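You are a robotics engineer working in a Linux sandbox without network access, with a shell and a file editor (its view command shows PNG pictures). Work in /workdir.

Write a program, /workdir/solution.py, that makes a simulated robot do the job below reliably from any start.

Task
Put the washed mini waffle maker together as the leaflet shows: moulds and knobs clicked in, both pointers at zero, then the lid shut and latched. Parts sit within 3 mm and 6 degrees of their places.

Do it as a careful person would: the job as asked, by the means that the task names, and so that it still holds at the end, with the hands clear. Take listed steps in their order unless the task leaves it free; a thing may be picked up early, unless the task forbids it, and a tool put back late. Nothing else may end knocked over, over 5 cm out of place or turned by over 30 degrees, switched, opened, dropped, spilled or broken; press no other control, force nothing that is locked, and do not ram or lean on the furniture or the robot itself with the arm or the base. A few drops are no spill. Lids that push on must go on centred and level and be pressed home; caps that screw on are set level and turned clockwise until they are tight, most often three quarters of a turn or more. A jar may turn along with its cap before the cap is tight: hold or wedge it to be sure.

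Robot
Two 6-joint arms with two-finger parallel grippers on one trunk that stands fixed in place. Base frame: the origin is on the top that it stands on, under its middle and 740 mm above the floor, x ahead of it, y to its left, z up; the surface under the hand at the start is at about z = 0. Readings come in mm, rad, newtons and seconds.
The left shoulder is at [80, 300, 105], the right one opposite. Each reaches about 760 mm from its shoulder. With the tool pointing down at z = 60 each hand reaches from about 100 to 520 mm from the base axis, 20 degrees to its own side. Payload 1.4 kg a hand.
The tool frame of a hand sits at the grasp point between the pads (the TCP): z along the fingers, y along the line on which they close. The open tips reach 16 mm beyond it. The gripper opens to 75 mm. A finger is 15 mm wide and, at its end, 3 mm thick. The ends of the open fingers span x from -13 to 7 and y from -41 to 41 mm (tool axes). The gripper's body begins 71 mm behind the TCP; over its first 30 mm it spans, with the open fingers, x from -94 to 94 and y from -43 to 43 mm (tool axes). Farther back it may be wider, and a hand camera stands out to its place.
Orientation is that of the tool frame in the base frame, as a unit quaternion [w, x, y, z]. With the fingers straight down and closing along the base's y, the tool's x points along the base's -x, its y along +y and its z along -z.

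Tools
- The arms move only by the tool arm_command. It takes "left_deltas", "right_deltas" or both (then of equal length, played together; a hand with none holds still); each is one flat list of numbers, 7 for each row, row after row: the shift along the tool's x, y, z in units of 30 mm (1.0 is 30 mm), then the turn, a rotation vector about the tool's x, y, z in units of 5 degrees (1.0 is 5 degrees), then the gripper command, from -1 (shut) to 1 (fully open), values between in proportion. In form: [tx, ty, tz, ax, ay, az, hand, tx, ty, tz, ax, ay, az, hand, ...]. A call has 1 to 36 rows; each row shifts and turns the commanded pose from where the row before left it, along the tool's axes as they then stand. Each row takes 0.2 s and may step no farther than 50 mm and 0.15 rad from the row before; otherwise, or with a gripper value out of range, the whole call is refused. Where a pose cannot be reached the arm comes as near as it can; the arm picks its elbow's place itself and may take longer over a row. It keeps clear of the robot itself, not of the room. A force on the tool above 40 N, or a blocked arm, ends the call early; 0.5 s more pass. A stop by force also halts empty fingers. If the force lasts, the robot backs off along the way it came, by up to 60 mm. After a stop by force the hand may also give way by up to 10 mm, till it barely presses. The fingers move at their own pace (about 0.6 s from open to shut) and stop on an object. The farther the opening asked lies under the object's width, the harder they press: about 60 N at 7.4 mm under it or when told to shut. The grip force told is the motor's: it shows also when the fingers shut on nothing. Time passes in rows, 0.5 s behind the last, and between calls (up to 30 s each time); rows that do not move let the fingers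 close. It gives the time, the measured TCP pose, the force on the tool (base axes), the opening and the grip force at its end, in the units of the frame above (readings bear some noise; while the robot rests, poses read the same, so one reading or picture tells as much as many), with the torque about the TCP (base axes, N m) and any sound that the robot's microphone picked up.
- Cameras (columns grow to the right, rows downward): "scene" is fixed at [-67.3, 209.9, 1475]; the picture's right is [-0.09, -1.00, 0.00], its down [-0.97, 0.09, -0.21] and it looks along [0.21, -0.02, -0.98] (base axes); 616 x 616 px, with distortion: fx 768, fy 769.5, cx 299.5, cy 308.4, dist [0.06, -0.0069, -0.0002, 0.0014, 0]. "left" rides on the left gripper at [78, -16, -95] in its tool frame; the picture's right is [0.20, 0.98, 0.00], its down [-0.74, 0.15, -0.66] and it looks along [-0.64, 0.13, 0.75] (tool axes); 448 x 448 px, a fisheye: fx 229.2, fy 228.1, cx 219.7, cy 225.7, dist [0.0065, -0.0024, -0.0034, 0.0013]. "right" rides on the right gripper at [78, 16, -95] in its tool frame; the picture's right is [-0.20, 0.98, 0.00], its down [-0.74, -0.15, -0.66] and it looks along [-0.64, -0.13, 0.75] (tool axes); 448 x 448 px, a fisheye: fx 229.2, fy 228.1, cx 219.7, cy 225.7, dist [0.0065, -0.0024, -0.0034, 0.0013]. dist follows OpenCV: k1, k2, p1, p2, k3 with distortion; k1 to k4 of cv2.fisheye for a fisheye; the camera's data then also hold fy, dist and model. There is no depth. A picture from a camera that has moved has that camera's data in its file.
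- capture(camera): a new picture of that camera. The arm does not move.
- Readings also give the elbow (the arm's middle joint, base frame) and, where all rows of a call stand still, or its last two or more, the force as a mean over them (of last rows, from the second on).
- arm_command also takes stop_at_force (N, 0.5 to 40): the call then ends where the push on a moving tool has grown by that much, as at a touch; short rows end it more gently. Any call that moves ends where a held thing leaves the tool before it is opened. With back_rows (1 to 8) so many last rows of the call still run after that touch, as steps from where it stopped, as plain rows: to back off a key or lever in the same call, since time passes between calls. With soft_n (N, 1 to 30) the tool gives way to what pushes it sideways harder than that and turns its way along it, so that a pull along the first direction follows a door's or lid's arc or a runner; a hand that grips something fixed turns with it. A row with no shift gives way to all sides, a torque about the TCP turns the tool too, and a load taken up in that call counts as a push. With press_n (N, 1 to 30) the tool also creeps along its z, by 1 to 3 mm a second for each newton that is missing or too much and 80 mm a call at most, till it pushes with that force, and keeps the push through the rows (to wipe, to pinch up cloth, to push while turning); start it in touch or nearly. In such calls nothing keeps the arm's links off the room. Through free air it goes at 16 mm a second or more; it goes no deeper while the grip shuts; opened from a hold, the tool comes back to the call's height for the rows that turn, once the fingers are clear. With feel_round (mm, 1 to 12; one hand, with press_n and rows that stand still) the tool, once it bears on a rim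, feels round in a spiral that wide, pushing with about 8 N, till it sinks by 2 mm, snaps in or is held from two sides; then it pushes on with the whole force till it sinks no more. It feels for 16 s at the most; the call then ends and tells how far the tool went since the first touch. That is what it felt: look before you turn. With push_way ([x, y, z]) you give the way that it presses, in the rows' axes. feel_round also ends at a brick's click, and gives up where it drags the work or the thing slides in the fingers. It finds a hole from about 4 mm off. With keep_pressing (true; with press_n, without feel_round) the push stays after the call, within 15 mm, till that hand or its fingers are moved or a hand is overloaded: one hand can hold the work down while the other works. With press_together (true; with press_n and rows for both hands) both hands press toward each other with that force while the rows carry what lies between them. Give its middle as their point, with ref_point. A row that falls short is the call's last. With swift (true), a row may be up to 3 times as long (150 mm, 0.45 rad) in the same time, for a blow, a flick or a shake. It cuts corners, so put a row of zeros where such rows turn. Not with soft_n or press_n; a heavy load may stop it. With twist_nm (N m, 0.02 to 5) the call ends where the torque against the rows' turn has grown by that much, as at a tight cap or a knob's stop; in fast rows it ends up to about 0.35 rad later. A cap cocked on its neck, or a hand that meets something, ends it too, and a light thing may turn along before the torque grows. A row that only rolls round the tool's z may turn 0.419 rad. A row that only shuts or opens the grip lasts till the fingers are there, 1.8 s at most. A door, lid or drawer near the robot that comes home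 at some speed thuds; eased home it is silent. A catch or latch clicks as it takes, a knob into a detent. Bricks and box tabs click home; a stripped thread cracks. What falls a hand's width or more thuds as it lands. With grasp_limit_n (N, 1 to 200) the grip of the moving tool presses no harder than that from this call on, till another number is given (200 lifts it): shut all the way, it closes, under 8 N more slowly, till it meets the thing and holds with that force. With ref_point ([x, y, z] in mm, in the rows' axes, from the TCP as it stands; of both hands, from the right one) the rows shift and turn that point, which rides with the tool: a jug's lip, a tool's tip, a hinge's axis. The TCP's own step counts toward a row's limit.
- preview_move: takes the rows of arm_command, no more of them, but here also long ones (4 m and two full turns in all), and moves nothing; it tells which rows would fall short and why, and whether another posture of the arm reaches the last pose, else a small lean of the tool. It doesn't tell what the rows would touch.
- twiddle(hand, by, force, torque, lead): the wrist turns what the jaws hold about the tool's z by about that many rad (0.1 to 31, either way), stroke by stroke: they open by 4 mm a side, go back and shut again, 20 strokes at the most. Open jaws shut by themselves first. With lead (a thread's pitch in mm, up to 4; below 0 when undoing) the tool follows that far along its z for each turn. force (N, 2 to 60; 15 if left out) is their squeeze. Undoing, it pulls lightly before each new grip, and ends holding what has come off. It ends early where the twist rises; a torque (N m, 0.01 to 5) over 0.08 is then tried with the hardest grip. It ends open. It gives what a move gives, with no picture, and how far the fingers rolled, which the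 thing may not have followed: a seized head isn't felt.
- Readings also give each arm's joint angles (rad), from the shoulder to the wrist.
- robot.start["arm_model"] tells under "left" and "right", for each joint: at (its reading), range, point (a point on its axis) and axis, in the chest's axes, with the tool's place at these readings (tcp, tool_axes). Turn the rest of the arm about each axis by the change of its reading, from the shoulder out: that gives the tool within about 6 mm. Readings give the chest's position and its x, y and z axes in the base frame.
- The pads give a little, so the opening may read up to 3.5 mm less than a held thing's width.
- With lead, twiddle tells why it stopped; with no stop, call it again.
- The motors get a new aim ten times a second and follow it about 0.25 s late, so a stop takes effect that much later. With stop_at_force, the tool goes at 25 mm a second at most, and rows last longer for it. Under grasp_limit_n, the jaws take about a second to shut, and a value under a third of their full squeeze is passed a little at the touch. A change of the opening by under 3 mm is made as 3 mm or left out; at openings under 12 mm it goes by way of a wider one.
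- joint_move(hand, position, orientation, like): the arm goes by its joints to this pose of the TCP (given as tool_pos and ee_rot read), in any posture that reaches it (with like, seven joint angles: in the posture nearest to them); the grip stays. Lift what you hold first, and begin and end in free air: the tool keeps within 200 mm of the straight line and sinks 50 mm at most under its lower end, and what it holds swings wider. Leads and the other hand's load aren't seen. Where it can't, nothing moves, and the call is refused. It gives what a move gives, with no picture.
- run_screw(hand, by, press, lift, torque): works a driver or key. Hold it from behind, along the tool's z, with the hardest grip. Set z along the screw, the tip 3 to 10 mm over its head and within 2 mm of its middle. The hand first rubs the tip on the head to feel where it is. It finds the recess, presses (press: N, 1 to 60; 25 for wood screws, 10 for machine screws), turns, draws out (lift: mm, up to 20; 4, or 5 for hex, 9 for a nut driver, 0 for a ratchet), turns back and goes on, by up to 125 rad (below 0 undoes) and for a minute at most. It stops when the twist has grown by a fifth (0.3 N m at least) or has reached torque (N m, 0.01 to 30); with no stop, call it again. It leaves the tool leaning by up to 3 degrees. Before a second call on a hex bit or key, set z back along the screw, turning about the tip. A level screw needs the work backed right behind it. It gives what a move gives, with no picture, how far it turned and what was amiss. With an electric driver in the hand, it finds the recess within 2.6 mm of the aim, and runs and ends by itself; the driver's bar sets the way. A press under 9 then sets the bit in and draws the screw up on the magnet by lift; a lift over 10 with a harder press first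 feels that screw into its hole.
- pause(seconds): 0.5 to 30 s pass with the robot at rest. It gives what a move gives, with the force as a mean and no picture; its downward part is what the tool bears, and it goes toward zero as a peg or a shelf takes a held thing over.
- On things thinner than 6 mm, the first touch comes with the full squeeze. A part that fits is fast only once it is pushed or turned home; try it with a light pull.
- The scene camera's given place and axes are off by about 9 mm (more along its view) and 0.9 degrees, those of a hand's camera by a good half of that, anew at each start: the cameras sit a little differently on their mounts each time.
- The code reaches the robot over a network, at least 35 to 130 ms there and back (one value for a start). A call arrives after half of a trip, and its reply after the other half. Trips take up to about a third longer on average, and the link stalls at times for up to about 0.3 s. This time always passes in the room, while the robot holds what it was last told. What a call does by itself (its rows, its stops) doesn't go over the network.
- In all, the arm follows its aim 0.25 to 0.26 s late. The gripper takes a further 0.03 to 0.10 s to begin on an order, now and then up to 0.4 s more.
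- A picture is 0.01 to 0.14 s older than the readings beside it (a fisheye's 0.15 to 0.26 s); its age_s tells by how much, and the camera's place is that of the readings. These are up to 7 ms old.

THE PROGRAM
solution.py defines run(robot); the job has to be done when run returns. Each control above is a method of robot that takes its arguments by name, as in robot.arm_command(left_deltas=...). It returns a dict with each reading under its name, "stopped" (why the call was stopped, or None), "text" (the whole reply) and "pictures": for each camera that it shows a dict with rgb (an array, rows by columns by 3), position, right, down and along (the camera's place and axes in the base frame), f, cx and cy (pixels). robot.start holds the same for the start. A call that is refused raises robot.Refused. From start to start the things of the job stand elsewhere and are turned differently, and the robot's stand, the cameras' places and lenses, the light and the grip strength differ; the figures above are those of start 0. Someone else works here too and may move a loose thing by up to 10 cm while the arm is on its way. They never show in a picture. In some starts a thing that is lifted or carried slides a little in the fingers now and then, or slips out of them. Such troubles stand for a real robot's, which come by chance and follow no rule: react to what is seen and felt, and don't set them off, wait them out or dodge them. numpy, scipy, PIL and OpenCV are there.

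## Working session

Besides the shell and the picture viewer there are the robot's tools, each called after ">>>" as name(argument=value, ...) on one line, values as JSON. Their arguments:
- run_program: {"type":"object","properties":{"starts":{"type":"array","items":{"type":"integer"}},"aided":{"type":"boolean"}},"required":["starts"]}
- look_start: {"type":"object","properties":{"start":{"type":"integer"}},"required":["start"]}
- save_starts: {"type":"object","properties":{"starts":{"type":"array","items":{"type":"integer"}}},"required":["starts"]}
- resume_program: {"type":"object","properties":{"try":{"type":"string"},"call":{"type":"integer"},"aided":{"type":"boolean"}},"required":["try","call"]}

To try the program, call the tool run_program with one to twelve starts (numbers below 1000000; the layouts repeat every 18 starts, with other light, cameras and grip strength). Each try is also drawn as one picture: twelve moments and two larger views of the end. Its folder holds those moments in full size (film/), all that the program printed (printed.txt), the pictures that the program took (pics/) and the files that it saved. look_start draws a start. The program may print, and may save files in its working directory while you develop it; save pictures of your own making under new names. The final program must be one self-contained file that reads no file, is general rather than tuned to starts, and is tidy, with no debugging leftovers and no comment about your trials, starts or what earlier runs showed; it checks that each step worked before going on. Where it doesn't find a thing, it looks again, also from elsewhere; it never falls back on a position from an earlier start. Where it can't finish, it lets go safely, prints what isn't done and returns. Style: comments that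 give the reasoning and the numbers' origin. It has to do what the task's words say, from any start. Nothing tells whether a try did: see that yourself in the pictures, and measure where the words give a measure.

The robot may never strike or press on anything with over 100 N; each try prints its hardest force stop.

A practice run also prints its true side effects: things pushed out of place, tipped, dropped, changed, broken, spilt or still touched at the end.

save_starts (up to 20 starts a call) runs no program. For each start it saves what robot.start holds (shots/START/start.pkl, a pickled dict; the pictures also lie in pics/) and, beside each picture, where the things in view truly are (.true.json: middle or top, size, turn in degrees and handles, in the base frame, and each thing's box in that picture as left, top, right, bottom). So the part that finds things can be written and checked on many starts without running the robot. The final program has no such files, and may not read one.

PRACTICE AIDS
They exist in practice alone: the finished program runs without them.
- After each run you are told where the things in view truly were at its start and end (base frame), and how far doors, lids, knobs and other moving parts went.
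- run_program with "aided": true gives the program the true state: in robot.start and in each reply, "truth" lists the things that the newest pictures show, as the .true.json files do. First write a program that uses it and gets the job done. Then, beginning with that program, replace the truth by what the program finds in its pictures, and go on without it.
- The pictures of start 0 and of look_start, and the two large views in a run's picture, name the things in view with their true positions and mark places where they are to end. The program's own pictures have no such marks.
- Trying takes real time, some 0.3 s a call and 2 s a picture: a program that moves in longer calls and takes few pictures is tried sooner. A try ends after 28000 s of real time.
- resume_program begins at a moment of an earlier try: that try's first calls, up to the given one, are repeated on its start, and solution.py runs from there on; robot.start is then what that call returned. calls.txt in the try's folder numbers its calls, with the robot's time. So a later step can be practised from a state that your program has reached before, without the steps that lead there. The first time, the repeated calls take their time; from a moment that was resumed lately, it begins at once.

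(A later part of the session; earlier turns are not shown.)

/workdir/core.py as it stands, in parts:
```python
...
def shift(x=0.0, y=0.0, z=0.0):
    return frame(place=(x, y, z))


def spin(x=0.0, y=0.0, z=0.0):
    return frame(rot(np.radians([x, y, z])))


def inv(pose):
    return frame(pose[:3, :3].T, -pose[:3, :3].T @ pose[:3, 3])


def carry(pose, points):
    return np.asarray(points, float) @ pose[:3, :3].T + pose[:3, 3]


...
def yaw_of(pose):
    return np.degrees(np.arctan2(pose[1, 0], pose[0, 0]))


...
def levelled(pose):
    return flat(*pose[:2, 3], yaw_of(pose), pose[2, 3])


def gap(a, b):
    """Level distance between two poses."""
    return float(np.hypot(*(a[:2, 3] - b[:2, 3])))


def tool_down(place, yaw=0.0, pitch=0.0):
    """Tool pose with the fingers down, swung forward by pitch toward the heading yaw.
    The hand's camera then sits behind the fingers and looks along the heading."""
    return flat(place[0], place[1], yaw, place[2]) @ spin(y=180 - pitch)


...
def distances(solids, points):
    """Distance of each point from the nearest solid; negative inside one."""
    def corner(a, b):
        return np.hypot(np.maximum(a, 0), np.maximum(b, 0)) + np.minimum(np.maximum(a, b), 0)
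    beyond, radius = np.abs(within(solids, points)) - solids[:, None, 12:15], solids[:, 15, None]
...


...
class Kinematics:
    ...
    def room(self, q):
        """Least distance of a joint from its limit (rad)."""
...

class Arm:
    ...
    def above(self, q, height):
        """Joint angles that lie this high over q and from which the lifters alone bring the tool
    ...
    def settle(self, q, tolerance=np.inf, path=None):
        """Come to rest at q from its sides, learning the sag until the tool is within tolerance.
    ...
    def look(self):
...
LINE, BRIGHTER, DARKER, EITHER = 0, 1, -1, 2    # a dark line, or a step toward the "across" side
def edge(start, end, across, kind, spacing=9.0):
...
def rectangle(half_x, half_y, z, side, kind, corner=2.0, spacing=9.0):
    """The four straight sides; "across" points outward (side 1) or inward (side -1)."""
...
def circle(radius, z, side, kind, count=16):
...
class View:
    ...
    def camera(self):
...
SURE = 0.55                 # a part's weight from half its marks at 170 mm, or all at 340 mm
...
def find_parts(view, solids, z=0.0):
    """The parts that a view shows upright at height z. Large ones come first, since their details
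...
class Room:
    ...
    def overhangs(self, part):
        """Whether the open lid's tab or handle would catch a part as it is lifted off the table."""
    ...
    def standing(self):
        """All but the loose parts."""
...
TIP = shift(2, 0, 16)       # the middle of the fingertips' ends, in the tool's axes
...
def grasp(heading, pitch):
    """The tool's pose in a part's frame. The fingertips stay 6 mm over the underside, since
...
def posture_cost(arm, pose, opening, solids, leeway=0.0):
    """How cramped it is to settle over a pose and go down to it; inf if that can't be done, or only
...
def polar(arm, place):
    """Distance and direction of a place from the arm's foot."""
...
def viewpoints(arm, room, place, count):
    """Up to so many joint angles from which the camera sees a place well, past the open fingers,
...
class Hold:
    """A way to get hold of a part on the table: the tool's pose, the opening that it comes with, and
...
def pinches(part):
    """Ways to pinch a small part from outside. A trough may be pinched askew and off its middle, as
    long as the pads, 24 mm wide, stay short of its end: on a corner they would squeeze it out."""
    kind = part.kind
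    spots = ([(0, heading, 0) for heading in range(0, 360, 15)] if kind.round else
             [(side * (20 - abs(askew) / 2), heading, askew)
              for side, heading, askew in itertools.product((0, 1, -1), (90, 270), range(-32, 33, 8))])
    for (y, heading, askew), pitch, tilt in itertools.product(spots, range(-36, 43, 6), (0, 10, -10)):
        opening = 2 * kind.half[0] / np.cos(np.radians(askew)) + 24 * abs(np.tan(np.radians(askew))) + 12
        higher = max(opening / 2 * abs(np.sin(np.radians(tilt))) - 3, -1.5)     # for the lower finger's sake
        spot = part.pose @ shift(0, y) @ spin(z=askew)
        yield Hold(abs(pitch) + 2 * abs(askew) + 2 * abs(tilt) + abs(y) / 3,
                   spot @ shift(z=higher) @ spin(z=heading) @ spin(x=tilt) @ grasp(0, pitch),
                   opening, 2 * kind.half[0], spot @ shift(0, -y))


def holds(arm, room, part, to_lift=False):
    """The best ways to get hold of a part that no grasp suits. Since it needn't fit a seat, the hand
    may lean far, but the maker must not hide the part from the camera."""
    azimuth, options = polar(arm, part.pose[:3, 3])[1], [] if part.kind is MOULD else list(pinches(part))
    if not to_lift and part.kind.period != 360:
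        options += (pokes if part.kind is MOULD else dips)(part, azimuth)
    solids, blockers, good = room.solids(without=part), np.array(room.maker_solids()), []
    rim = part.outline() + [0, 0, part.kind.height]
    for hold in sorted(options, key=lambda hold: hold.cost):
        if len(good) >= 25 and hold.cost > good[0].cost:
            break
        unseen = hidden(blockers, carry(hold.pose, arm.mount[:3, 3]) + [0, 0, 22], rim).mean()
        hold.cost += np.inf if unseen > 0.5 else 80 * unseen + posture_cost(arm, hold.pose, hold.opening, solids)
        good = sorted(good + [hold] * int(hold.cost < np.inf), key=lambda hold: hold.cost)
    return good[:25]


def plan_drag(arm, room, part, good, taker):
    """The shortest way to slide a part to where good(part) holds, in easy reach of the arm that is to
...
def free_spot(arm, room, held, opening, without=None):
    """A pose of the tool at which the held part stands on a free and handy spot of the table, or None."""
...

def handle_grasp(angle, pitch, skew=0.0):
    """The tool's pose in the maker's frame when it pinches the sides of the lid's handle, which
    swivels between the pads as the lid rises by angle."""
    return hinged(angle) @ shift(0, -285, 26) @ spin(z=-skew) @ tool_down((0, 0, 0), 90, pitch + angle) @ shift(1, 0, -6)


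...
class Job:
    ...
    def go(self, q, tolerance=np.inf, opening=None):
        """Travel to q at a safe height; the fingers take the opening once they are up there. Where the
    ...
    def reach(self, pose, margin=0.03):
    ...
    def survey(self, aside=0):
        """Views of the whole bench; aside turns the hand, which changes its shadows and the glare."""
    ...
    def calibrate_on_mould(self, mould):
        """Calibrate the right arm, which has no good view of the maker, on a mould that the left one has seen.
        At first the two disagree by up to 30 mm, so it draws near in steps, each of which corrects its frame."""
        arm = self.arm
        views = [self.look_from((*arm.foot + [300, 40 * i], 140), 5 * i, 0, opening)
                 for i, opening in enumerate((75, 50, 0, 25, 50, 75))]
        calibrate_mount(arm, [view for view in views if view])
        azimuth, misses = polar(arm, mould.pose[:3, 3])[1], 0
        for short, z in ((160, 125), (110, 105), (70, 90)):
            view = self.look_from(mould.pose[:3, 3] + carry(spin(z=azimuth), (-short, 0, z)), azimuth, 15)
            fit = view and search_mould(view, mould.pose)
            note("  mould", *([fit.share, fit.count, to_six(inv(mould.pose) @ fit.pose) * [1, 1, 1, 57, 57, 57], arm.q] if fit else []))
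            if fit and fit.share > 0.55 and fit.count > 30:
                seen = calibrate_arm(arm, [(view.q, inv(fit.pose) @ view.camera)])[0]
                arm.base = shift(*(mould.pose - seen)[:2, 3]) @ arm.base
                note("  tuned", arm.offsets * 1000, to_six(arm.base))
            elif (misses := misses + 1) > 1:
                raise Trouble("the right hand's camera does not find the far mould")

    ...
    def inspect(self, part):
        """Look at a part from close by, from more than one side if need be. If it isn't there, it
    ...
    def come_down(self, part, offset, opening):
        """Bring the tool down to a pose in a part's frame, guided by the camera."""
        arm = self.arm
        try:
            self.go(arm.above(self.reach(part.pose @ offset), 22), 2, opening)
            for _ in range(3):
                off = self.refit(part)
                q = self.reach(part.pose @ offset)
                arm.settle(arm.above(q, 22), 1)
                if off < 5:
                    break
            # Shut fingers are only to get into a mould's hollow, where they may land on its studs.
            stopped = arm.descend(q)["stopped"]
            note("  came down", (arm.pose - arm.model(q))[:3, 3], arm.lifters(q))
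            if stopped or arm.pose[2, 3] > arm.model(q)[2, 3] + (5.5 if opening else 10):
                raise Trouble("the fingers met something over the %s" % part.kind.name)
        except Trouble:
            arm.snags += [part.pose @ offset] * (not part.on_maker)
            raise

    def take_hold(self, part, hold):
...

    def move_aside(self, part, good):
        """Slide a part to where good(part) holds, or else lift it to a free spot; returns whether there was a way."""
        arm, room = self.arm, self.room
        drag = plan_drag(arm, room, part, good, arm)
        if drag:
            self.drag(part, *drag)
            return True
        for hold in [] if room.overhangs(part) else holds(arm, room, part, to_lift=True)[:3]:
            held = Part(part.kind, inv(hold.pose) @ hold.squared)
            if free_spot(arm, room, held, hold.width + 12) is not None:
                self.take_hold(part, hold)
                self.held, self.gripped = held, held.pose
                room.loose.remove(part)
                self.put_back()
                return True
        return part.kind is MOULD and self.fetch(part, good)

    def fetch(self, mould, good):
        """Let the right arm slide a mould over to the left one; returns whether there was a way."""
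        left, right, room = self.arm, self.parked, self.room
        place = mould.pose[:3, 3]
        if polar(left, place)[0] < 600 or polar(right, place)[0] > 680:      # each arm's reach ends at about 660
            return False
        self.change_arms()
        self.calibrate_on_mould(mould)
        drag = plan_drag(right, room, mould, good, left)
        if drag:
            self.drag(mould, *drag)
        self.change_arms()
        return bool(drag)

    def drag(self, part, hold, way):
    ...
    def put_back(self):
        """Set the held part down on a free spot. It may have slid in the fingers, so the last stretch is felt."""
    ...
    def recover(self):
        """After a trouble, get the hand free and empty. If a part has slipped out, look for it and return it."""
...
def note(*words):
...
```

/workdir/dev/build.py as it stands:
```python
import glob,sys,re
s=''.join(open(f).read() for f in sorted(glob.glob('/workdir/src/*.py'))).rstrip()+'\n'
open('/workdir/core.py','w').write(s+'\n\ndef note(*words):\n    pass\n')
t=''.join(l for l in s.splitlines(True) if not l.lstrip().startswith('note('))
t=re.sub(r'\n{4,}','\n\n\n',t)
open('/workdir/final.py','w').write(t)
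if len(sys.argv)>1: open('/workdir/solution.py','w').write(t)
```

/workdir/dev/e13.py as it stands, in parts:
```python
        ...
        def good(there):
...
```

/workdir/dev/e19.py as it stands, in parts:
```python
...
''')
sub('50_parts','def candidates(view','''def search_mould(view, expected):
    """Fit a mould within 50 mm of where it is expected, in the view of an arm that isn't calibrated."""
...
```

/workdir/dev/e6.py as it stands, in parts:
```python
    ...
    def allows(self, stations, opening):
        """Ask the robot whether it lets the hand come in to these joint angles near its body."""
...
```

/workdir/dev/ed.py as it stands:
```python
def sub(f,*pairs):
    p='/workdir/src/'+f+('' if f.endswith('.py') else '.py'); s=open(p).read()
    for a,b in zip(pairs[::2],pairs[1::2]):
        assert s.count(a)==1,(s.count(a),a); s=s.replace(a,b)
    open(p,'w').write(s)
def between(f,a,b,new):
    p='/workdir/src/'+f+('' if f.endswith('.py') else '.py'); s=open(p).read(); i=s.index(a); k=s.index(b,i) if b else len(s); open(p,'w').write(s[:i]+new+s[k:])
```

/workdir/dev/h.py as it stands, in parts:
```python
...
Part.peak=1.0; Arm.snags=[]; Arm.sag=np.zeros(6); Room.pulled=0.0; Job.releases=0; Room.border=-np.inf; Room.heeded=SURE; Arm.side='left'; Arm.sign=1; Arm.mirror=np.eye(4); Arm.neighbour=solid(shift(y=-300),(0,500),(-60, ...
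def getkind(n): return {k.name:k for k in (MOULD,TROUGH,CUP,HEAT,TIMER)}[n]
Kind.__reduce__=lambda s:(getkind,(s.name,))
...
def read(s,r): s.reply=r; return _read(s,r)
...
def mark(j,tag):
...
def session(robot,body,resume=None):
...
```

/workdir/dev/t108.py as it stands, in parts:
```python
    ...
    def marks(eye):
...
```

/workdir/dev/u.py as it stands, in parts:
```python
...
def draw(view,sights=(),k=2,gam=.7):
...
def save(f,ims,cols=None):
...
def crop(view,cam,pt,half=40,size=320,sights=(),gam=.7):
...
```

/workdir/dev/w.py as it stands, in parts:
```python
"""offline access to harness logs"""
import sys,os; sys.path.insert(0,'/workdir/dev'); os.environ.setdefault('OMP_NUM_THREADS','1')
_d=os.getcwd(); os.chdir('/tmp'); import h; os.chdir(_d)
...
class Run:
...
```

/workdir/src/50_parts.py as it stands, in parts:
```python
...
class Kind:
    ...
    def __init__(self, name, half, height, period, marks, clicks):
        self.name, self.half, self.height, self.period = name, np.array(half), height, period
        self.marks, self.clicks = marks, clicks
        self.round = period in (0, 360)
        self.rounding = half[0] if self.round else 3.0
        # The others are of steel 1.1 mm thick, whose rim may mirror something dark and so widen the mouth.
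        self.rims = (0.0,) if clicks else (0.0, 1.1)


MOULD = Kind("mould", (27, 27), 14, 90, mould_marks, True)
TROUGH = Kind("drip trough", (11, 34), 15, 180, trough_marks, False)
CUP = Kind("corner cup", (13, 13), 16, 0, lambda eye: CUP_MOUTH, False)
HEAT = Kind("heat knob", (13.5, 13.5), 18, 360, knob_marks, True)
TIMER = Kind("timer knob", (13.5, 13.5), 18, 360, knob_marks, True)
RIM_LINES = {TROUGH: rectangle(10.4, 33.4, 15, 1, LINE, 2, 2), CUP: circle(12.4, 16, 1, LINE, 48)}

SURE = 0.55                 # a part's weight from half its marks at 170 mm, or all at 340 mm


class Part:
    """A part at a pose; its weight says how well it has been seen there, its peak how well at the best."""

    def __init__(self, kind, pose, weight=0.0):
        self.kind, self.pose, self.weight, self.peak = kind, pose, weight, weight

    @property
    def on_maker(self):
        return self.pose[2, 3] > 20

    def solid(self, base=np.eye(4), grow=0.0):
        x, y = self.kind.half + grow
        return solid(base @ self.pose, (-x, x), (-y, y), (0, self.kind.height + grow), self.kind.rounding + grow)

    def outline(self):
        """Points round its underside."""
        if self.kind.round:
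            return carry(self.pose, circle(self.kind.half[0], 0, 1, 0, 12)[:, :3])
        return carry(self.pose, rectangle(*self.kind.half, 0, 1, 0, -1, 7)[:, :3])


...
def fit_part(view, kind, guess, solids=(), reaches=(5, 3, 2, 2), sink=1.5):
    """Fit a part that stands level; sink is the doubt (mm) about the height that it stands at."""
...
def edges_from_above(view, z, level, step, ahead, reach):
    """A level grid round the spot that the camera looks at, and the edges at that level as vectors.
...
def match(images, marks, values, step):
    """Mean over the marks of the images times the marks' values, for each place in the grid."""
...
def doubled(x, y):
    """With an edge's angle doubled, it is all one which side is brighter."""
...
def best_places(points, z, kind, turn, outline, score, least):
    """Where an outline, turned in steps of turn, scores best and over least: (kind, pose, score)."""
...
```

View /workdir/v/a.png

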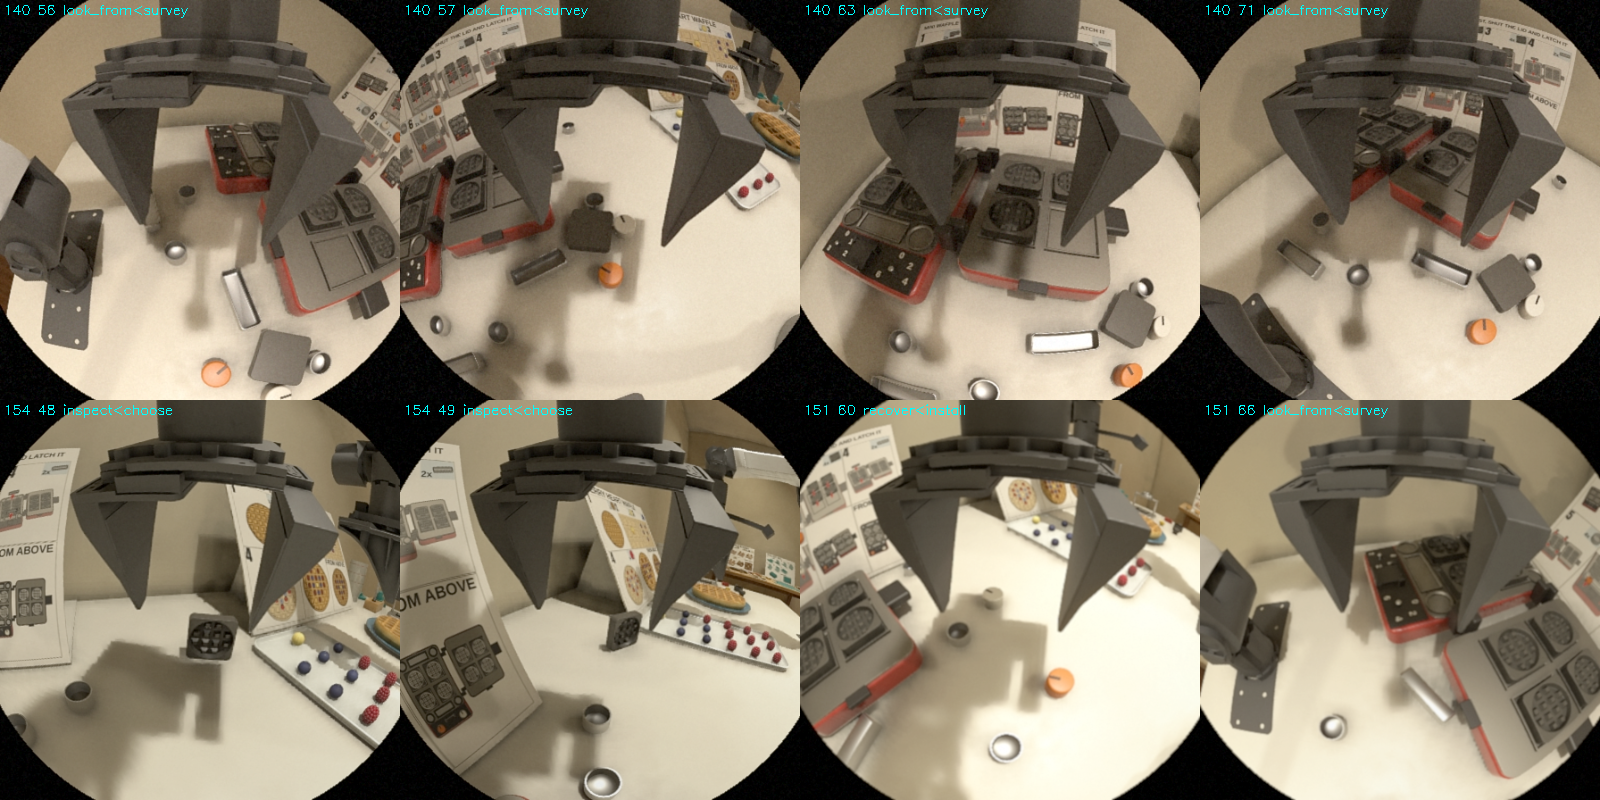

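```bash
cd /workdir/dev; cat > /tmp/e2.py <<'E'
import sys; sys.path.insert(0,'/workdir/dev')
from ed import *
sub('50_parts',
'''        self.rims = (0.0,) if clicks else (0.0, 1.1)

''','''        self.rims = (0.0,) if clicks else (0.0, 1.1)
        self.upright, self.fallen = self, False


class Fallen(Kind):
    """A kind of part after a quarter turn about y: an upright one then lies on its side with its top
    toward x, and that one upside down. It is known by its silhouette alone."""

    def __init__(self, before):
        kind, (x, y) = before.upright, before.half
        period = kind.period % 360 if before.fallen else 180
        name = kind.name + (" upside down" if before.fallen else " on its side")
        super().__init__(name, (before.height / 2, y), 2 * x, period, self.silhouette, kind.clicks)
        self.upright, self.fallen, self.righted, self.rims = kind, True, before, (0.0,)
        radius = 6.5 if kind is MOULD else kind.rounding
        ring = [np.sign(way) * (kind.half - radius) + radius * way
                for way in circle(1, 0, 1, 0, 16)[:, :2]]
        body = before.body if before.fallen else [(*point, z) for point in ring for z in (0, kind.height)]
        self.body = carry(inv(self.quarter_turn()), body)

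    def quarter_turn(self, angle=90.0):
        """Its frame in that of the righted kind, when it has been turned by this angle about its lower edge."""
        return shift(self.height / 2) @ spin(y=-angle) @ shift(self.half[0])

    def silhouette(self, eye):
        rays = self.body - eye
        ahead, *across = np.linalg.svd(rays.mean(0)[None])[2]
        picture = rays @ np.transpose(across) / (rays @ ahead)[:, None]
        hull = self.body[cv2.convexHull(picture.astype(np.float32), returnPoints=False).ravel()]
        sides = [(a, b, np.cross(b - a, a - eye)) for a, b in zip(hull, np.roll(hull, -1, 0))]
        return np.vstack([edge(a, b, out / np.linalg.norm(out), EITHER, 5) for a, b, out in sides])

''',
'''RIM_LINES = {''','''FALLEN = {kind: (side := Fallen(kind), Fallen(side)) for kind in (MOULD, TROUGH, CUP, HEAT, TIMER)}
RIM_LINES = {''')
open('/workdir/src/50_parts.py','a').write('''
def find_fallen(view, upright, solids, least=0.3):
    """What look like parts of a kind that lie fallen over on the table, best first."""
    parts = []
    for kind in FALLEN[upright]:
        outline = circle(kind.half[0], 0, 1, 0, 100) if kind.round else rectangle(*kind.half, 0, 1, 0, 4, 1.5)
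        # A round part on its side is widest at its axis.
        points, tops = edges_from_above(view, 0, kind.height * (0.7 if upright.round and not kind.round else 1), 1.5, 0.6, 1.65)
        tops = doubled(*tops)
        places = best_places(points, 0, kind, 6, outline, lambda marks: match(tops, marks, doubled(*marks[:, 6:8].T), 1.5), least)
        places = [place for place in places if distances(solids, Part(kind, place[1]).outline() + [0, 0, 5]).min() > -4]
        for _, pose, score in sorted(places, key=lambda place: -place[2])[:12]:
            fit = fit_part(view, kind, pose, solids, (6, 4, 3, 2, 2), 3)
            whole = len(kind.marks(carry(inv(fit.pose), view.camera[:3, 3])))
            part = Part(kind, levelled(fit.pose), fit.count / whole); part.info = (score, fit.share, whole, fit)
            parts.append(part)
    return sorted(parts, key=lambda part: -part.weight)

''')
E
python /tmp/e2.py; python - <<'E'
s=open('h.py').read()
s=s.replace("for k in (MOULD,TROUGH,CUP,HEAT,TIMER)}[n]","for u in FALLEN for k in (u,*FALLEN[u])}[n]")
open('h.py','w').write(s)
E
python build.py; cat > f1.py <<'E'
from w import *
import time
ims=[]
for run,ix,kind in (('049_start140',(56,57,63,71),MOULD),('051_start154',(48,49),MOULD),('051_start151',(60,66),TROUGH)):
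    R=Run(run)
    for i in ix:
        v=R[i]; t=time.time(); P=find_fallen(v,kind,v.job.room.standing()); print(run,i,'%.1fs'%(time.time()-t))
        for p in P[:4]: print('   ',p.kind.name,p.pose[:3,3],'%.0f w %.2f'%(yaw_of(p.pose),p.weight),np.round(p.info[:3],2))
        im=draw(v,[(inv(p.info[3].pose)@v.camera,p.info[3].marks) for p in P[:2] if p.info[3].count],k=1); ims.append(im)
save('/workdir/v/a.png',ims,4)
E
python f1.py
```

```text
049_start140 56 1.4s
    mould upside down [297.87 171.53  -1.45] 62 w 0.93 [ 0.72  0.93 54.  ]
    mould on its side [374.08 216.07   0.73] 89 w 0.57 [ 0.59  0.7  54.  ]
    mould upside down [ 77.41 224.73   3.99] -1 w 0.50 [ 0.53  0.5  54.  ]
    mould on its side [260.26 238.37   1.68] 3 w 0.48 [ 0.76  0.48 54.  ]
049_start140 57 1.3s
    mould upside down [297.7  170.24  -2.74] 61 w 0.83 [ 0.48  0.83 54.  ]
    mould on its side [233.16 -82.1    2.28] -4 w 0.48 [ 0.58  0.48 54.  ]
    mould on its side [233.16 -90.48   2.16] -9 w 0.44 [ 0.6   0.44 54.  ]
    mould upside down [346.64 161.66   0.07] 62 w 0.43 [ 0.46  0.43 54.  ]
049_start140 63 1.2s
    mould upside down [298.22 170.36  -2.06] 62 w 0.81 [ 0.57  0.81 54.  ]
    mould on its side [266.22 255.78   1.31] 12 w 0.54 [ 0.78  0.54 54.  ]
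    mould upside down [289.37 240.33  -0.96] 5 w 0.39 [ 0.41  0.39 54.  ]
    mould on its side [416.2  319.17   2.85] -1 w 0.35 [ 0.82  0.79 54.  ]
049_start140 71 1.1s
    mould upside down [297.06 170.71  -1.98] 62 w 0.94 [ 0.66  0.94 54.  ]
    mould on its side [176.09 354.18   0.13] 12 w 0.44 [ 0.58  0.44 54.  ]
    mould upside down [306.52 242.49  -0.46] 10 w 0.41 [ 0.36  0.59 54.  ]
    mould upside down [284.93 242.05   1.29] 9 w 0.37 [ 0.34  0.42 54.  ]
051_start154 48 0.8s
    mould on its side [541.52 -85.13   0.84] 155 w 0.93 [ 0.73  0.93 54.  ]
    mould upside down [ 602.21 -115.33    1.46] 64 w 0.67 [ 0.48  0.67 54.  ]
    mould upside down [ 583.71 -106.04    0.77] 63 w 0.63 [ 0.54  0.63 54.  ]
    mould upside down [553.48 -94.75   2.79] 53 w 0.54 [ 0.43  0.54 54.  ]
051_start154 49 0.9s
    mould upside down [ 337.39 -173.27    0.43] -2 w 0.61 [ 0.66  0.61 54.  ]
    mould upside down [ 302.85 -171.95    0.8 ] -1 w 0.56 [ 0.65  0.56 54.  ]
    mould upside down [ 263.67 -173.63   -0.17] -1 w 0.56 [ 0.43  0.56 54.  ]
    mould upside down [ 376.74 -171.9     1.17] -2 w 0.52 [ 0.65  0.52 54.  ]
051_start151 60 1.1s
    drip trough upside down [ 449.28 -190.79   -0.72] 32 w 0.52 [ 0.48  0.52 50.  ]
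    drip trough upside down [369.48 124.95   0.21] 98 w 0.46 [ 0.52  0.61 50.  ]
    drip trough on its side [ 428.21 -117.11    0.37] 90 w 0.40 [ 0.63  0.4  50.  ]
    drip trough on its side [ 405.49 -116.83    0.53] 90 w 0.38 [ 0.64  0.38 50.  ]
051_start151 66 1.4s
    drip trough on its side [252.28 238.58  -2.18] 31 w 0.72 [ 0.74  0.72 50.  ]
    drip trough on its side [-78.39 502.49   0.86] 49 w 0.46 [ 0.65  0.64 50.  ]
    drip trough upside down [263.84 265.1    1.26] 30 w 0.40 [ 0.52  0.51 50.  ]
    drip trough on its side [-68.51 491.82   1.73] 52 w 0.36 [ 0.66  0.51 50.  ]
```

```bash
cd /workdir/dev; cat > /tmp/e3.py <<'E'
import sys; sys.path.insert(0,'/workdir/dev')
from ed import *
between('50_parts','def find_fallen(',None,'''def find_fallen(view, upright, solids):
    """What look like parts of a kind that lie fallen over on the table, best first. A true one shows
    over 0.7 of its silhouette."""
    parts, step = [], 1.5
    for kind in FALLEN[upright]:
        outline = circle(kind.half[0], 0, 1, 0, 100) if kind.round else rectangle(*kind.half, 0, 1, 0, 4, step)
        level = kind.height * (0.7 if upright.round and not kind.round else 1)      # a lying cylinder has no top edge
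        points, tops = edges_from_above(view, 0, level, step, 0.6, 1.65)
        tops = doubled(*tops)
        places = best_places(points, 0, kind, 6, outline, lambda marks: match(tops, marks, doubled(*marks[:, 6:8].T), step), 0.3)
        places = [place for place in places if distances(solids, Part(kind, place[1]).outline() + [0, 0, 5]).min() > -6]
        for _, pose, _ in sorted(places, key=lambda place: -place[2])[:12]:
            fit = fit_part(view, kind, pose, solids, (6, 4, 3, 2, 2), 3)
            whole = len(kind.marks(carry(inv(fit.pose), view.camera[:3, 3])))
            parts.append(Part(kind, levelled(fit.pose), fit.count / whole))
    return sorted((part for part in parts if part.weight > 0.58), key=lambda part: -part.weight)

''')
sub('70_plan',
'''    """Ways to pinch a small part from outside. A trough may be pinched askew and off its middle, as
    long as the pads, 24 mm wide, stay short of its end: on a corner they would squeeze it out."""
    kind = part.kind
    spots = ([(0, heading, 0) for heading in range(0, 360, 15)] if kind.round else
             [(side * (20 - abs(askew) / 2), heading, askew)
              for side, heading, askew in itertools.product((0, 1, -1), (90, 270), range(-32, 33, 8))])
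''','''    """Ways to pinch a part from outside. A long one may be pinched askew and off its middle, as
    long as the pads, 24 mm wide, stay short of its end: on a corner they would squeeze it out."""
    kind, play = part.kind, max(part.kind.half[1] - 14, 0)
    spots = ([(0, heading, 0) for heading in range(0, 360, 15)] if kind.round else
             [(side * (play - abs(askew) / 2), heading, askew) for side, heading, askew in
              itertools.product((0, 1, -1), (90, 270), range(-32, 33, 8)) if abs(askew) <= 2 * play])
''',
'''        spot = part.pose @ shift(0, y) @ spin(z=askew)
        yield Hold(abs(pitch) + 2 * abs(askew) + 2 * abs(tilt) + abs(y) / 3,
                   spot @ shift(z=higher) @ spin(z=heading) @ spin(x=tilt) @ grasp(0, pitch),
                   opening, 2 * kind.half[0], spot @ shift(0, -y))
''','''        spot = part.pose @ shift(0, y) @ spin(z=askew)
        if opening <= 75:
            yield Hold(abs(pitch) + 2 * abs(askew) + 2 * abs(tilt) + abs(y) / 3,
                       spot @ shift(z=max(higher, kind.height - 27)) @ spin(z=heading) @ spin(x=tilt) @ grasp(0, pitch),
                       opening, 2 * kind.half[0], spot @ shift(0, -y))
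''',
"if not to_lift and part.kind.period != 360:","if not to_lift and part.kind in (MOULD, TROUGH, CUP):",
'''def handle_grasp(''','''def plan_righting(arm, room, part, instead_of):
    """How to give a fallen part a quarter turn toward upright: the hold, and the part in the fingers as
    it is to be set down; or None. The hand leans one way to take it and the other way to set it down, by
    up to 42 degrees, or 54 with its tips high. The turn may stop short where the part tips the rest of the way."""
    kind, (x, y), ways = part.kind, part.kind.half, []
    solids, opening = room.solids(without=instead_of), min(2 * y + 12, 75)
    turns = range(0, 360, kind.period or 15) if kind.righted.fallen else (0,)
    for turn, heading, pitch in () if room.overhangs(part) else itertools.product(turns, (0, 180), range(-36, 43, 6)):
        angle = min(90, 42 + pitch if heading else 42 + 12 * (x > 20) - pitch)
        if angle > np.degrees(np.arctan2(2 * x, kind.height)) + 8:
            tips = (max(x - 14, 0), 0, max(3.5 + 5 * abs(np.sin(np.radians(pitch))), kind.height - 20))
            grip = tool_down(tips, heading, pitch) @ inv(TIP)
            pose = part.pose @ spin(z=turn) @ grip
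            ways.append((Hold(90 - angle + posture_cost(arm, pose, opening, solids), pose, opening, 2 * y, part.pose),
                         Part(kind.righted, inv(kind.quarter_turn(angle) @ grip))))
    return next(((hold, held) for hold, held in sorted(ways, key=lambda way: way[0].cost)[:3]
                 if hold.cost < np.inf and free_spot(arm, room, held, opening, instead_of) is not None), None)


def handle_grasp(''')
sub('80_job',
'''        arm = self.arm
        try:
            self.go(arm.above(self.reach(part.pose @ offset), 22), 2, opening)
''','''        arm, hover = self.arm, max(22, part.kind.height + 8 - (offset @ TIP)[2, 3])
        try:
            self.go(arm.above(self.reach(part.pose @ offset), hover), 2, opening)
''',
"arm.settle(arm.above(q, 22), 1)","arm.settle(arm.above(q, hover), 1)",
'''                self.take_hold(part, hold)
                self.held, self.gripped = held, held.pose
                room.loose.remove(part)
                self.put_back()
                return True
        return part.kind is MOULD and self.fetch(part, good)
''','''                self.lift_aside(part, hold, held)
                return True
        return part.kind is MOULD and self.fetch(part, good)

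    def lift_aside(self, part, hold, held):
        self.take_hold(part, hold)
        self.held, self.gripped = held, held.pose
        self.room.loose.remove(part)
        self.put_back()

    def turn_over(self, part):
        """Give a fallen part a quarter turn, or bring it to where that can be done; returns whether there was a way."""
        arm, room = self.arm, self.room
        plan = plan_righting(arm, room, part, part)
        if plan:
            self.lift_aside(part, *plan)
        return bool(plan) or self.move_aside(part, lambda there: plan_righting(arm, room, there, part))
''')
E
python /tmp/e3.py; python build.py; cat > x4.py <<'E'
"""scenario: topple parts on purpose and take views of them"""
from x3 import *
import copy
def topple(j,part):
    k=copy.copy(part.kind); k.righted=FALLEN[part.kind][0]; k.quarter_turn=lambda a=90.: Fallen.quarter_turn(k,a)
    best=None
    for turn in range(0,360,30 if k.round else 180):
        p=Part(k,part.pose@spin(z=turn)); plan=plan_righting(j.arm,j.room,p,part)
        if plan and (best is None or plan[0].cost<best[0].cost): best=plan
    if best is None: return None
    note('TOPPLE',part.kind.name,best[0].cost); j.lift_aside(part,*best); p=j.room.loose[-1]; return p
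def views(j,p,tag):
    j.arm.robot.capture(camera='scene'); T=j.arm.robot.truth or []; T=T['things'] if isinstance(T,dict) else T
    t=min(T,key=lambda t:np.hypot(*(np.array(t['centre'][:2])-p.pose[:2,3]))); note('  TRUTH',tag,p.kind.name,p.pose[:2,3],yaw_of(p.pose),t['name'],t['centre'],t['tilt'],t['yaw'])
    for q in viewpoints(j.arm,j.room,p.pose[:3,3],3):
        j.go(q,opening=75); v=j.arm.look()
        F=[f for f in find_fallen(v,p.kind.upright,j.room.standing()) if gap(f.pose,p.pose)<40]
        note('  VIEW',tag,*[(f.kind.name,*f.pose[:2,3],yaw_of(f.pose),f.weight) for f in F[:2]],'upright',*[(f.kind.name,f.weight) for f in find_parts(v,j.room.standing()) if gap(f.pose,p.pose)<30])
        F=[f for f in F if f.kind is p.kind]
        if F: p.pose=F[0].pose@spin(z=180*(abs(yaw_of(inv(F[0].pose)@p.pose))>90))
def body(j):
    room=j.room
    for kind in (TROUGH,CUP,TIMER,HEAT):
        try:
            for part in sorted([p for p in room.loose if p.kind is kind and p.weight>SURE],key=lambda p:abs(polar(j.arm,p.pose[:3,3])[0]-300)):
                part=j.inspect(part); p=part and topple(j,part)
                if p:
                    views(j,p,'side')
                    if kind is not HEAT:
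                        ok=j.turn_over(p); note('turned',ok); p=room.loose[-1]; p.kind=FALLEN[kind][1]; views(j,p,'down')
                    break
        except Trouble as t:
            note('TROUBLE',t); j.recover()
        mark(j,kind.name)
    for v in j.survey(): pass
    mark(j,'end')
E
cat > ../solution.py <<'E'
import sys; sys.path.insert(0,'/workdir/dev')
from x4 import *
def run(robot): session(robot,body,('049_start140',293))
E
cd /tmp; python - <<'E'
import sys; sys.path.insert(0,'/workdir/dev')
from w import *
import time
for run,i,kind in (('049_start140',57,MOULD),('051_start154',48,MOULD),('051_start151',66,TROUGH)):
    v=Run(run)[i]; j=v.job; p=find_fallen(v,kind,j.room.standing())[0]; j.room.loose.append(p)
    for turn in (0,180):
        p.pose=p.pose@spin(z=turn); t=time.time(); pl=plan_righting(j.arm,j.room,p,p)
        print(run,p.kind.name,yaw_of(p.pose),pl and (pl[0].cost,np.degrees(np.arccos(-pl[0].pose[2,2])),np.degrees(np.arccos(-pl[1].pose[2,2]))),'%.1fs'%(time.time()-t))
        if not pl:
            d=plan_drag(j.arm,j.room,p,lambda there: plan_righting(j.arm,j.room,there,p),j.arm); print('  drag',d and (d[0].cost,d[1]),j.room.overhangs(p),len(holds(j.arm,j.room,p,True)),'%.1fs'%(time.time()-t))
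E
```

```text
049_start140 mould upside down 60.94209716406181 (np.float64(23.013484706986425), np.float64(42.00000000000002), np.float64(41.999999999999986)) 0.2s
049_start140 mould upside down -119.0579028359382 (np.float64(23.013484706986166), np.float64(42.00000000000002), np.float64(41.999999999999986)) 0.2s
051_start154 mould on its side 154.75002087158654 None 7.1s
  drag (np.float64(142.6096687856242), array([-109.35,   87.42,    0.  ])) False 6 36.7s
051_start154 mould on its side -25.249979128413457 None 0.1s
  drag (np.float64(142.60966878562508), array([-109.35,   87.42,    0.  ])) False 6 15.8s
051_start151 drip trough on its side 31.020453560741736 None 0.0s
  drag (np.float64(25.428366150206887), array([-35.13, -54.69,   0.  ])) True 25 16.8s
051_start151 drip trough on its side -148.97954643925829 None 0.0s
  drag (np.float64(25.428366150206887), array([-19.78, -61.92,   0.  ])) True 25 186.1s
```

```bash
cd /workdir/dev; cat > /tmp/e4.py <<'E'
import sys; sys.path.insert(0,'/workdir/dev')
from ed import *
between('70_plan','def plan_righting(','def handle_grasp(','''def rightings(arm, room, part, instead_of):
    """The ways to give a fallen part a quarter turn toward upright, best first: the hold, and the part in
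    the fingers as it is to be set down. The hand leans one way to take it and the other way to set it down,
    as far as the table allows. The turn may stop short where the part then tips the rest of the way."""
    kind, (x, y), ways = part.kind, part.kind.half, []
    solids, opening = room.solids(without=instead_of), min(2 * y + 12, 75)
    turns = range(0, 360, kind.period or 15) if kind.righted.fallen else (0,)
    back, ahead = (42, 54) if x > 20 else (36, 42)      # a mould that is set on its edge keeps the hand high
    for turn, heading, pitch in () if room.overhangs(part) else itertools.product(turns, (0, 180), range(-36, 43, 6)):
        angle = min(90, back + pitch if heading else ahead - pitch)
        if angle > np.degrees(np.arctan2(2 * x, kind.height)) + 8:
            tips = (max(x - 14, 0), 0, max(3.5 + 5 * abs(np.sin(np.radians(pitch))), kind.height - 20))
            grip = tool_down(tips, heading, pitch) @ inv(TIP)
            pose = part.pose @ spin(z=turn) @ grip
            ways.append((Hold(90 - angle + posture_cost(arm, pose, opening, solids), pose, opening, 2 * y, part.pose),
                         Part(kind.righted, inv(kind.quarter_turn(angle) @ grip))))
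    return sorted((way for way in ways if way[0].cost < np.inf), key=lambda way: way[0].cost)


''')
between('80_job','    def move_aside(','    def fetch(','''    def move_aside(self, part, good):
        """Slide a part to where good(part) holds, or else lift it to a free spot; returns whether there was a way."""
        arm, room = self.arm, self.room
        drag = plan_drag(arm, room, part, good, arm)
        if drag:
            self.drag(part, *drag)
            return True
        ways = [] if room.overhangs(part) else holds(arm, room, part, to_lift=True)
        return (self.lift_aside(part, [(hold, Part(part.kind, inv(hold.pose) @ hold.squared)) for hold in ways]) or
                part.kind is MOULD and self.fetch(part, good))

    def lift_aside(self, part, ways):
        """Lift a part to a free spot by one of the first ways, each a hold and the part as it is then
        in the fingers; returns whether one of them served."""
        for hold, held in ways[:3]:
            if free_spot(self.arm, self.room, held, min(hold.width + 12, 75)) is not None:
                self.take_hold(part, hold)
                self.held, self.gripped = held, held.pose
                self.room.loose.remove(part)
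                self.put_back()
                return True
        return False

    def turn_over(self, part):
        """Give a fallen part a quarter turn, or bring it to where that can be done; returns whether there was a way."""
        def ways(there):
            return rightings(self.arm, self.room, there, part)

        return self.lift_aside(part, ways(part)) or self.move_aside(part, ways)

''')
s=open('/workdir/dev/x4.py').read()
s=s.replace("""plan=plan_righting(j.arm,j.room,p,part)
        if plan and""","""plan=(rightings(j.arm,j.room,p,part)+[None])[0]
        if plan and""").replace("j.lift_aside(part,*best); p=j.room.loose[-1]; return p","return j.lift_aside(part,[best]) and j.room.loose[-1]")
open('/workdir/dev/x4.py','w').write(s)
E
python /tmp/e4.py; python build.py; cat > f2.py <<'E'
from w import *
import time
for run,i,kind in (('049_start140',57,MOULD),('051_start154',48,MOULD),('051_start151',66,TROUGH)):
    v=Run(run)[i]; j=v.job; p=find_fallen(v,kind,j.room.standing())[0]; j.room.loose.append(p)
    for turn in (0,180):
        p.pose=p.pose@spin(z=turn); t=time.time(); W=rightings(j.arm,j.room,p,p)
        print(run,p.kind.name,yaw_of(p.pose),[(round(h.cost),round(np.degrees(np.arccos(-h.pose[2,2]))),round(np.degrees(np.arccos(-k.pose[2,2]))),free_spot(j.arm,j.room,k,h.opening) is not None) for h,k in W[:3]],'%.1fs'%(time.time()-t))
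        if not W:
            d=plan_drag(j.arm,j.room,p,lambda there: rightings(j.arm,j.room,there,p),j.arm); print('  drag',d and (d[0].cost,d[1]),j.room.overhangs(p),len(holds(j.arm,j.room,p,True)),'%.1fs'%(time.time()-t))
E
python f2.py
```

```text
049_start140 mould upside down 60.94209716406181 [(23, 42, 42, True)] 0.2s
049_start140 mould upside down -119.0579028359382 [(23, 42, 42, True)] 0.2s
051_start154 mould on its side 154.75002087158654 [(13, 42, 36, True)] 0.3s
051_start154 mould on its side -25.249979128413457 [] 0.1s
  drag (np.float64(142.60966878562508), array([-109.35,   87.42,    0.  ])) False 6 16.6s
051_start151 drip trough on its side 31.020453560741736 [] 0.0s
  drag (np.float64(25.428366150206887), array([-19.78, -61.92,   0.  ])) True 25 1.7s
051_start151 drip trough on its side -148.97954643925829 [] 0.0s
  drag (np.float64(31.59768485767455), array([ -1.89, -39.96,   0.  ])) True 25 1.3s
```

>>> resume_program(try="049_start140", call=293, aided=true)

```text
start 140: the program ran to its end; ended at 1086 s after 166 calls; force stops 1, the hardest at 40 N; side effects: none; picture: runs/052_start140/film.png
truly, at the start (base frame, mm): mini waffle maker middle [391.0, 471.0, 28.0], turned -90.0 degrees; drip trough middle [167.0, 386.0, 8.0], turned -78.0 degrees; drip trough middle [263.0, 252.0, 8.0], turned -81.0 degrees; corner cup middle [221.0, 405.0, 8.0], turned -70.0 degrees; corner cup middle [201.0, 315.0, 8.0], turned -119.0 degrees; corner cup middle [332.0, 154.0, 8.0], turned -80.0 degrees; corner cup middle [534.0, 141.0, 8.0], turned -106.0 degrees; mini mould middle [142.0, 183.0, 7.0], turned -77.0 degrees; mini mould middle [144.0, 80.0, 7.0], turned -105.0 degrees; mini mould middle [278.0, 80.0, 7.0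], turned -91.0 degrees; mini mould middle [305.0, 9.0, 7.0], turned -88.0 degrees; mini mould middle [423.0, 116.0, 7.0], turned -82.0 degrees; mini mould middle [421.0, 0.0, 7.0], turned -94.0 degrees; mini mould middle [633.0, 125.0, 7.0], turned -84.0 degrees; mini mould middle [539.0, 4.0, 7.0], turned -85.0 degrees; heat knob middle [227.0, 178.0, 9.0], turned -55.0 degrees
truly, at the end (base frame, mm): 
real 421 cpu 41 pics 35
```

```bash
cd /workdir; cat runs/052_start140/printed.txt; grep -v "TEXT" runs/052_start140/notes.txt | cut -c1-220
```

```text
real 421 cpu 41 pics 35
296 p0   hint drip trough 0.63 32 2.03
296 p0 TOPPLE drip trough 25.22
296 p0 hold drip trough [271.4 243.8] 75 68 lean 42.00 cost 25.22
298 p1   refit 0.69 35 [ 1.6  1.7  0.3 -0.   0.1 -0.1]
301 p1   came down [-2.8  0.6 -1.1] [1, 2]
302 p1   gripped 67.60
302 p1 set down at [248.3  63.6]
307 p1   set [ 1.6 -1.1 -0.3]
313 p1   TRUTH side drip trough on its side [252.8  70.1] 55.00 drip trough [249.0, 77.0, 11.0] 90 146.00
315 p2   VIEW side (drip trough on its side 253.01 67.73 54.54 0.82) upright (drip trough 0.60)
317 p3   VIEW side (drip trough on its side 251.41 64.83 55.31 0.70) upright
320 p4   VIEW side upright
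320 p4 hold drip trough on its side [251.4  64.8] 75 68.00 lean 42.00 cost 36.79
323 p5   refit 0.64 32 [-1.8 -1.1  2.2 -0.1 -0.   0.1]
325 p5   came down [-1.1 -0.5 -0.1] [1, 2]
326 p5   gripped 67.80
326 p5 set down at [249.9  65.9]
330 p5   set [-0.  -2.9 -1.3]
336 p5 turned True
337 p5   TRUTH down drip trough upside down [252.8  70.1] 55.00 drip trough [249.0, 74.0, 8.0] 180 147.00
339 p6   VIEW down (drip trough upside down 254.03 65.09 55.83 0.94) upright
341 p7   VIEW down (drip trough on its side 251.29 65.66 54.70 0.74) upright
344 p8   VIEW down upright
344 p8 STATE drip trough t 794.50
346 p9 TOPPLE corner cup 15.29
346 p9 hold corner cup [335.7 147.7] 38 26 lean 42.00 cost 15.29
350 p10   refit 0.96 23 [0.5 0.1 0.1 0.  0.  0. ]
352 p10   came down [-1.3  0.3 -0.9] [1, 2]
353 p10   gripped 25.20
353 p10 set down at [184.5  32.4]
358 p10   set [ 4.1 -4.1  0.9]
364 p10   TRUTH side corner cup on its side [182.   25.8] -111.00 drip trough [249.0, 74.0, 8.0] 180 147.00
367 p11   VIEW side upright
369 p12   VIEW side upright
372 p13   VIEW side upright
372 p13 hold corner cup on its side [182.   25.8] 38.00 26.00 lean 24.00 cost 30.73
375 p14   refit 0.77 17 [ 2.2  2.6 -0.3 -0.  -0.   3.4]
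377 p14   came down [-0.3  0.1  1. ] [1, 2]
378 p14   gripped 25.00
378 p14 set down at [182.7  24.4]
382 p14   set [ 3.  -5.6 -0.9]
387 p14 turned True
388 p14   TRUTH down corner cup upside down [182.   25.8] -66.00 drip trough [249.0, 74.0, 8.0] 180 147.00
391 p15   VIEW down (corner cup upside down 182.96 18.16 0.00 0.64) upright
393 p16   VIEW down upright
396 p17   VIEW down (corner cup upside down 181.82 20.98 0.00 0.64) upright
396 p17 STATE corner cup t 933.00
398 p18 TOPPLE timer knob 19.73
398 p18 hold timer knob [285.1 128.5] 39.00 27.00 lean 42.00 cost 19.73
402 p19   refit 0.61 25 [ 1.9 -1.4  0.4 -0.   0.   0.2]
404 p19   came down [ 4.  -1.4  8.5] [1, 2]
404 p19 TROUBLE the fingers met something over the timer knob
409 p19 STATE timer knob t 961.00
412 p20 TOPPLE heat knob 26.49
412 p20 hold heat knob [234.3 169.3] 39.00 27.00 lean 42.00 cost 26.49
416 p21   refit 0.71 30 [-2.4  1.1  2.6 -0.   0.   6.1]
419 p21   came down [-0.1  0.9  2.1] [1, 2]
420 p21   gripped 25.00
420 p21 set down at [184.1  31.4]
424 p21   set [ 1.1 -6.2 15.1]
430 p21   TRUTH side heat knob on its side [182.   25.8] -111.00 drip trough [249.0, 74.0, 8.0] 180 147.00
433 p22   VIEW side upright
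435 p23   VIEW side upright
438 p24   VIEW side upright
438 p24 STATE heat knob t 1033.50
459 p34 STATE end t 1085.40
```

```bash
cd /workdir/dev; cat > f3.py <<'E'
from w import *
R=Run('052_start140'); ims=[]
for i,pt in [(2,(252,66,10)),(3,(252,66,10)),(4,(252,66,10)),(5,(252,66,10)),(6,(252,66,10)),(7,(252,66,10)),(8,(252,66,10))]+[(i,(183,22,10)) for i in (11,12,13,14,15,16,17,22,23,24)]+[(0,(271,243,10))]:
    v=R[i]; im=crop(v,v.camera,np.array(pt,float),60,260); cv2.putText(im,'%d'%i,(3,14),0,.5,(0,0,255)); ims.append(im)
save('/workdir/v/a.png',ims,6)
E
python f3.py
```

```text
(no output)
```

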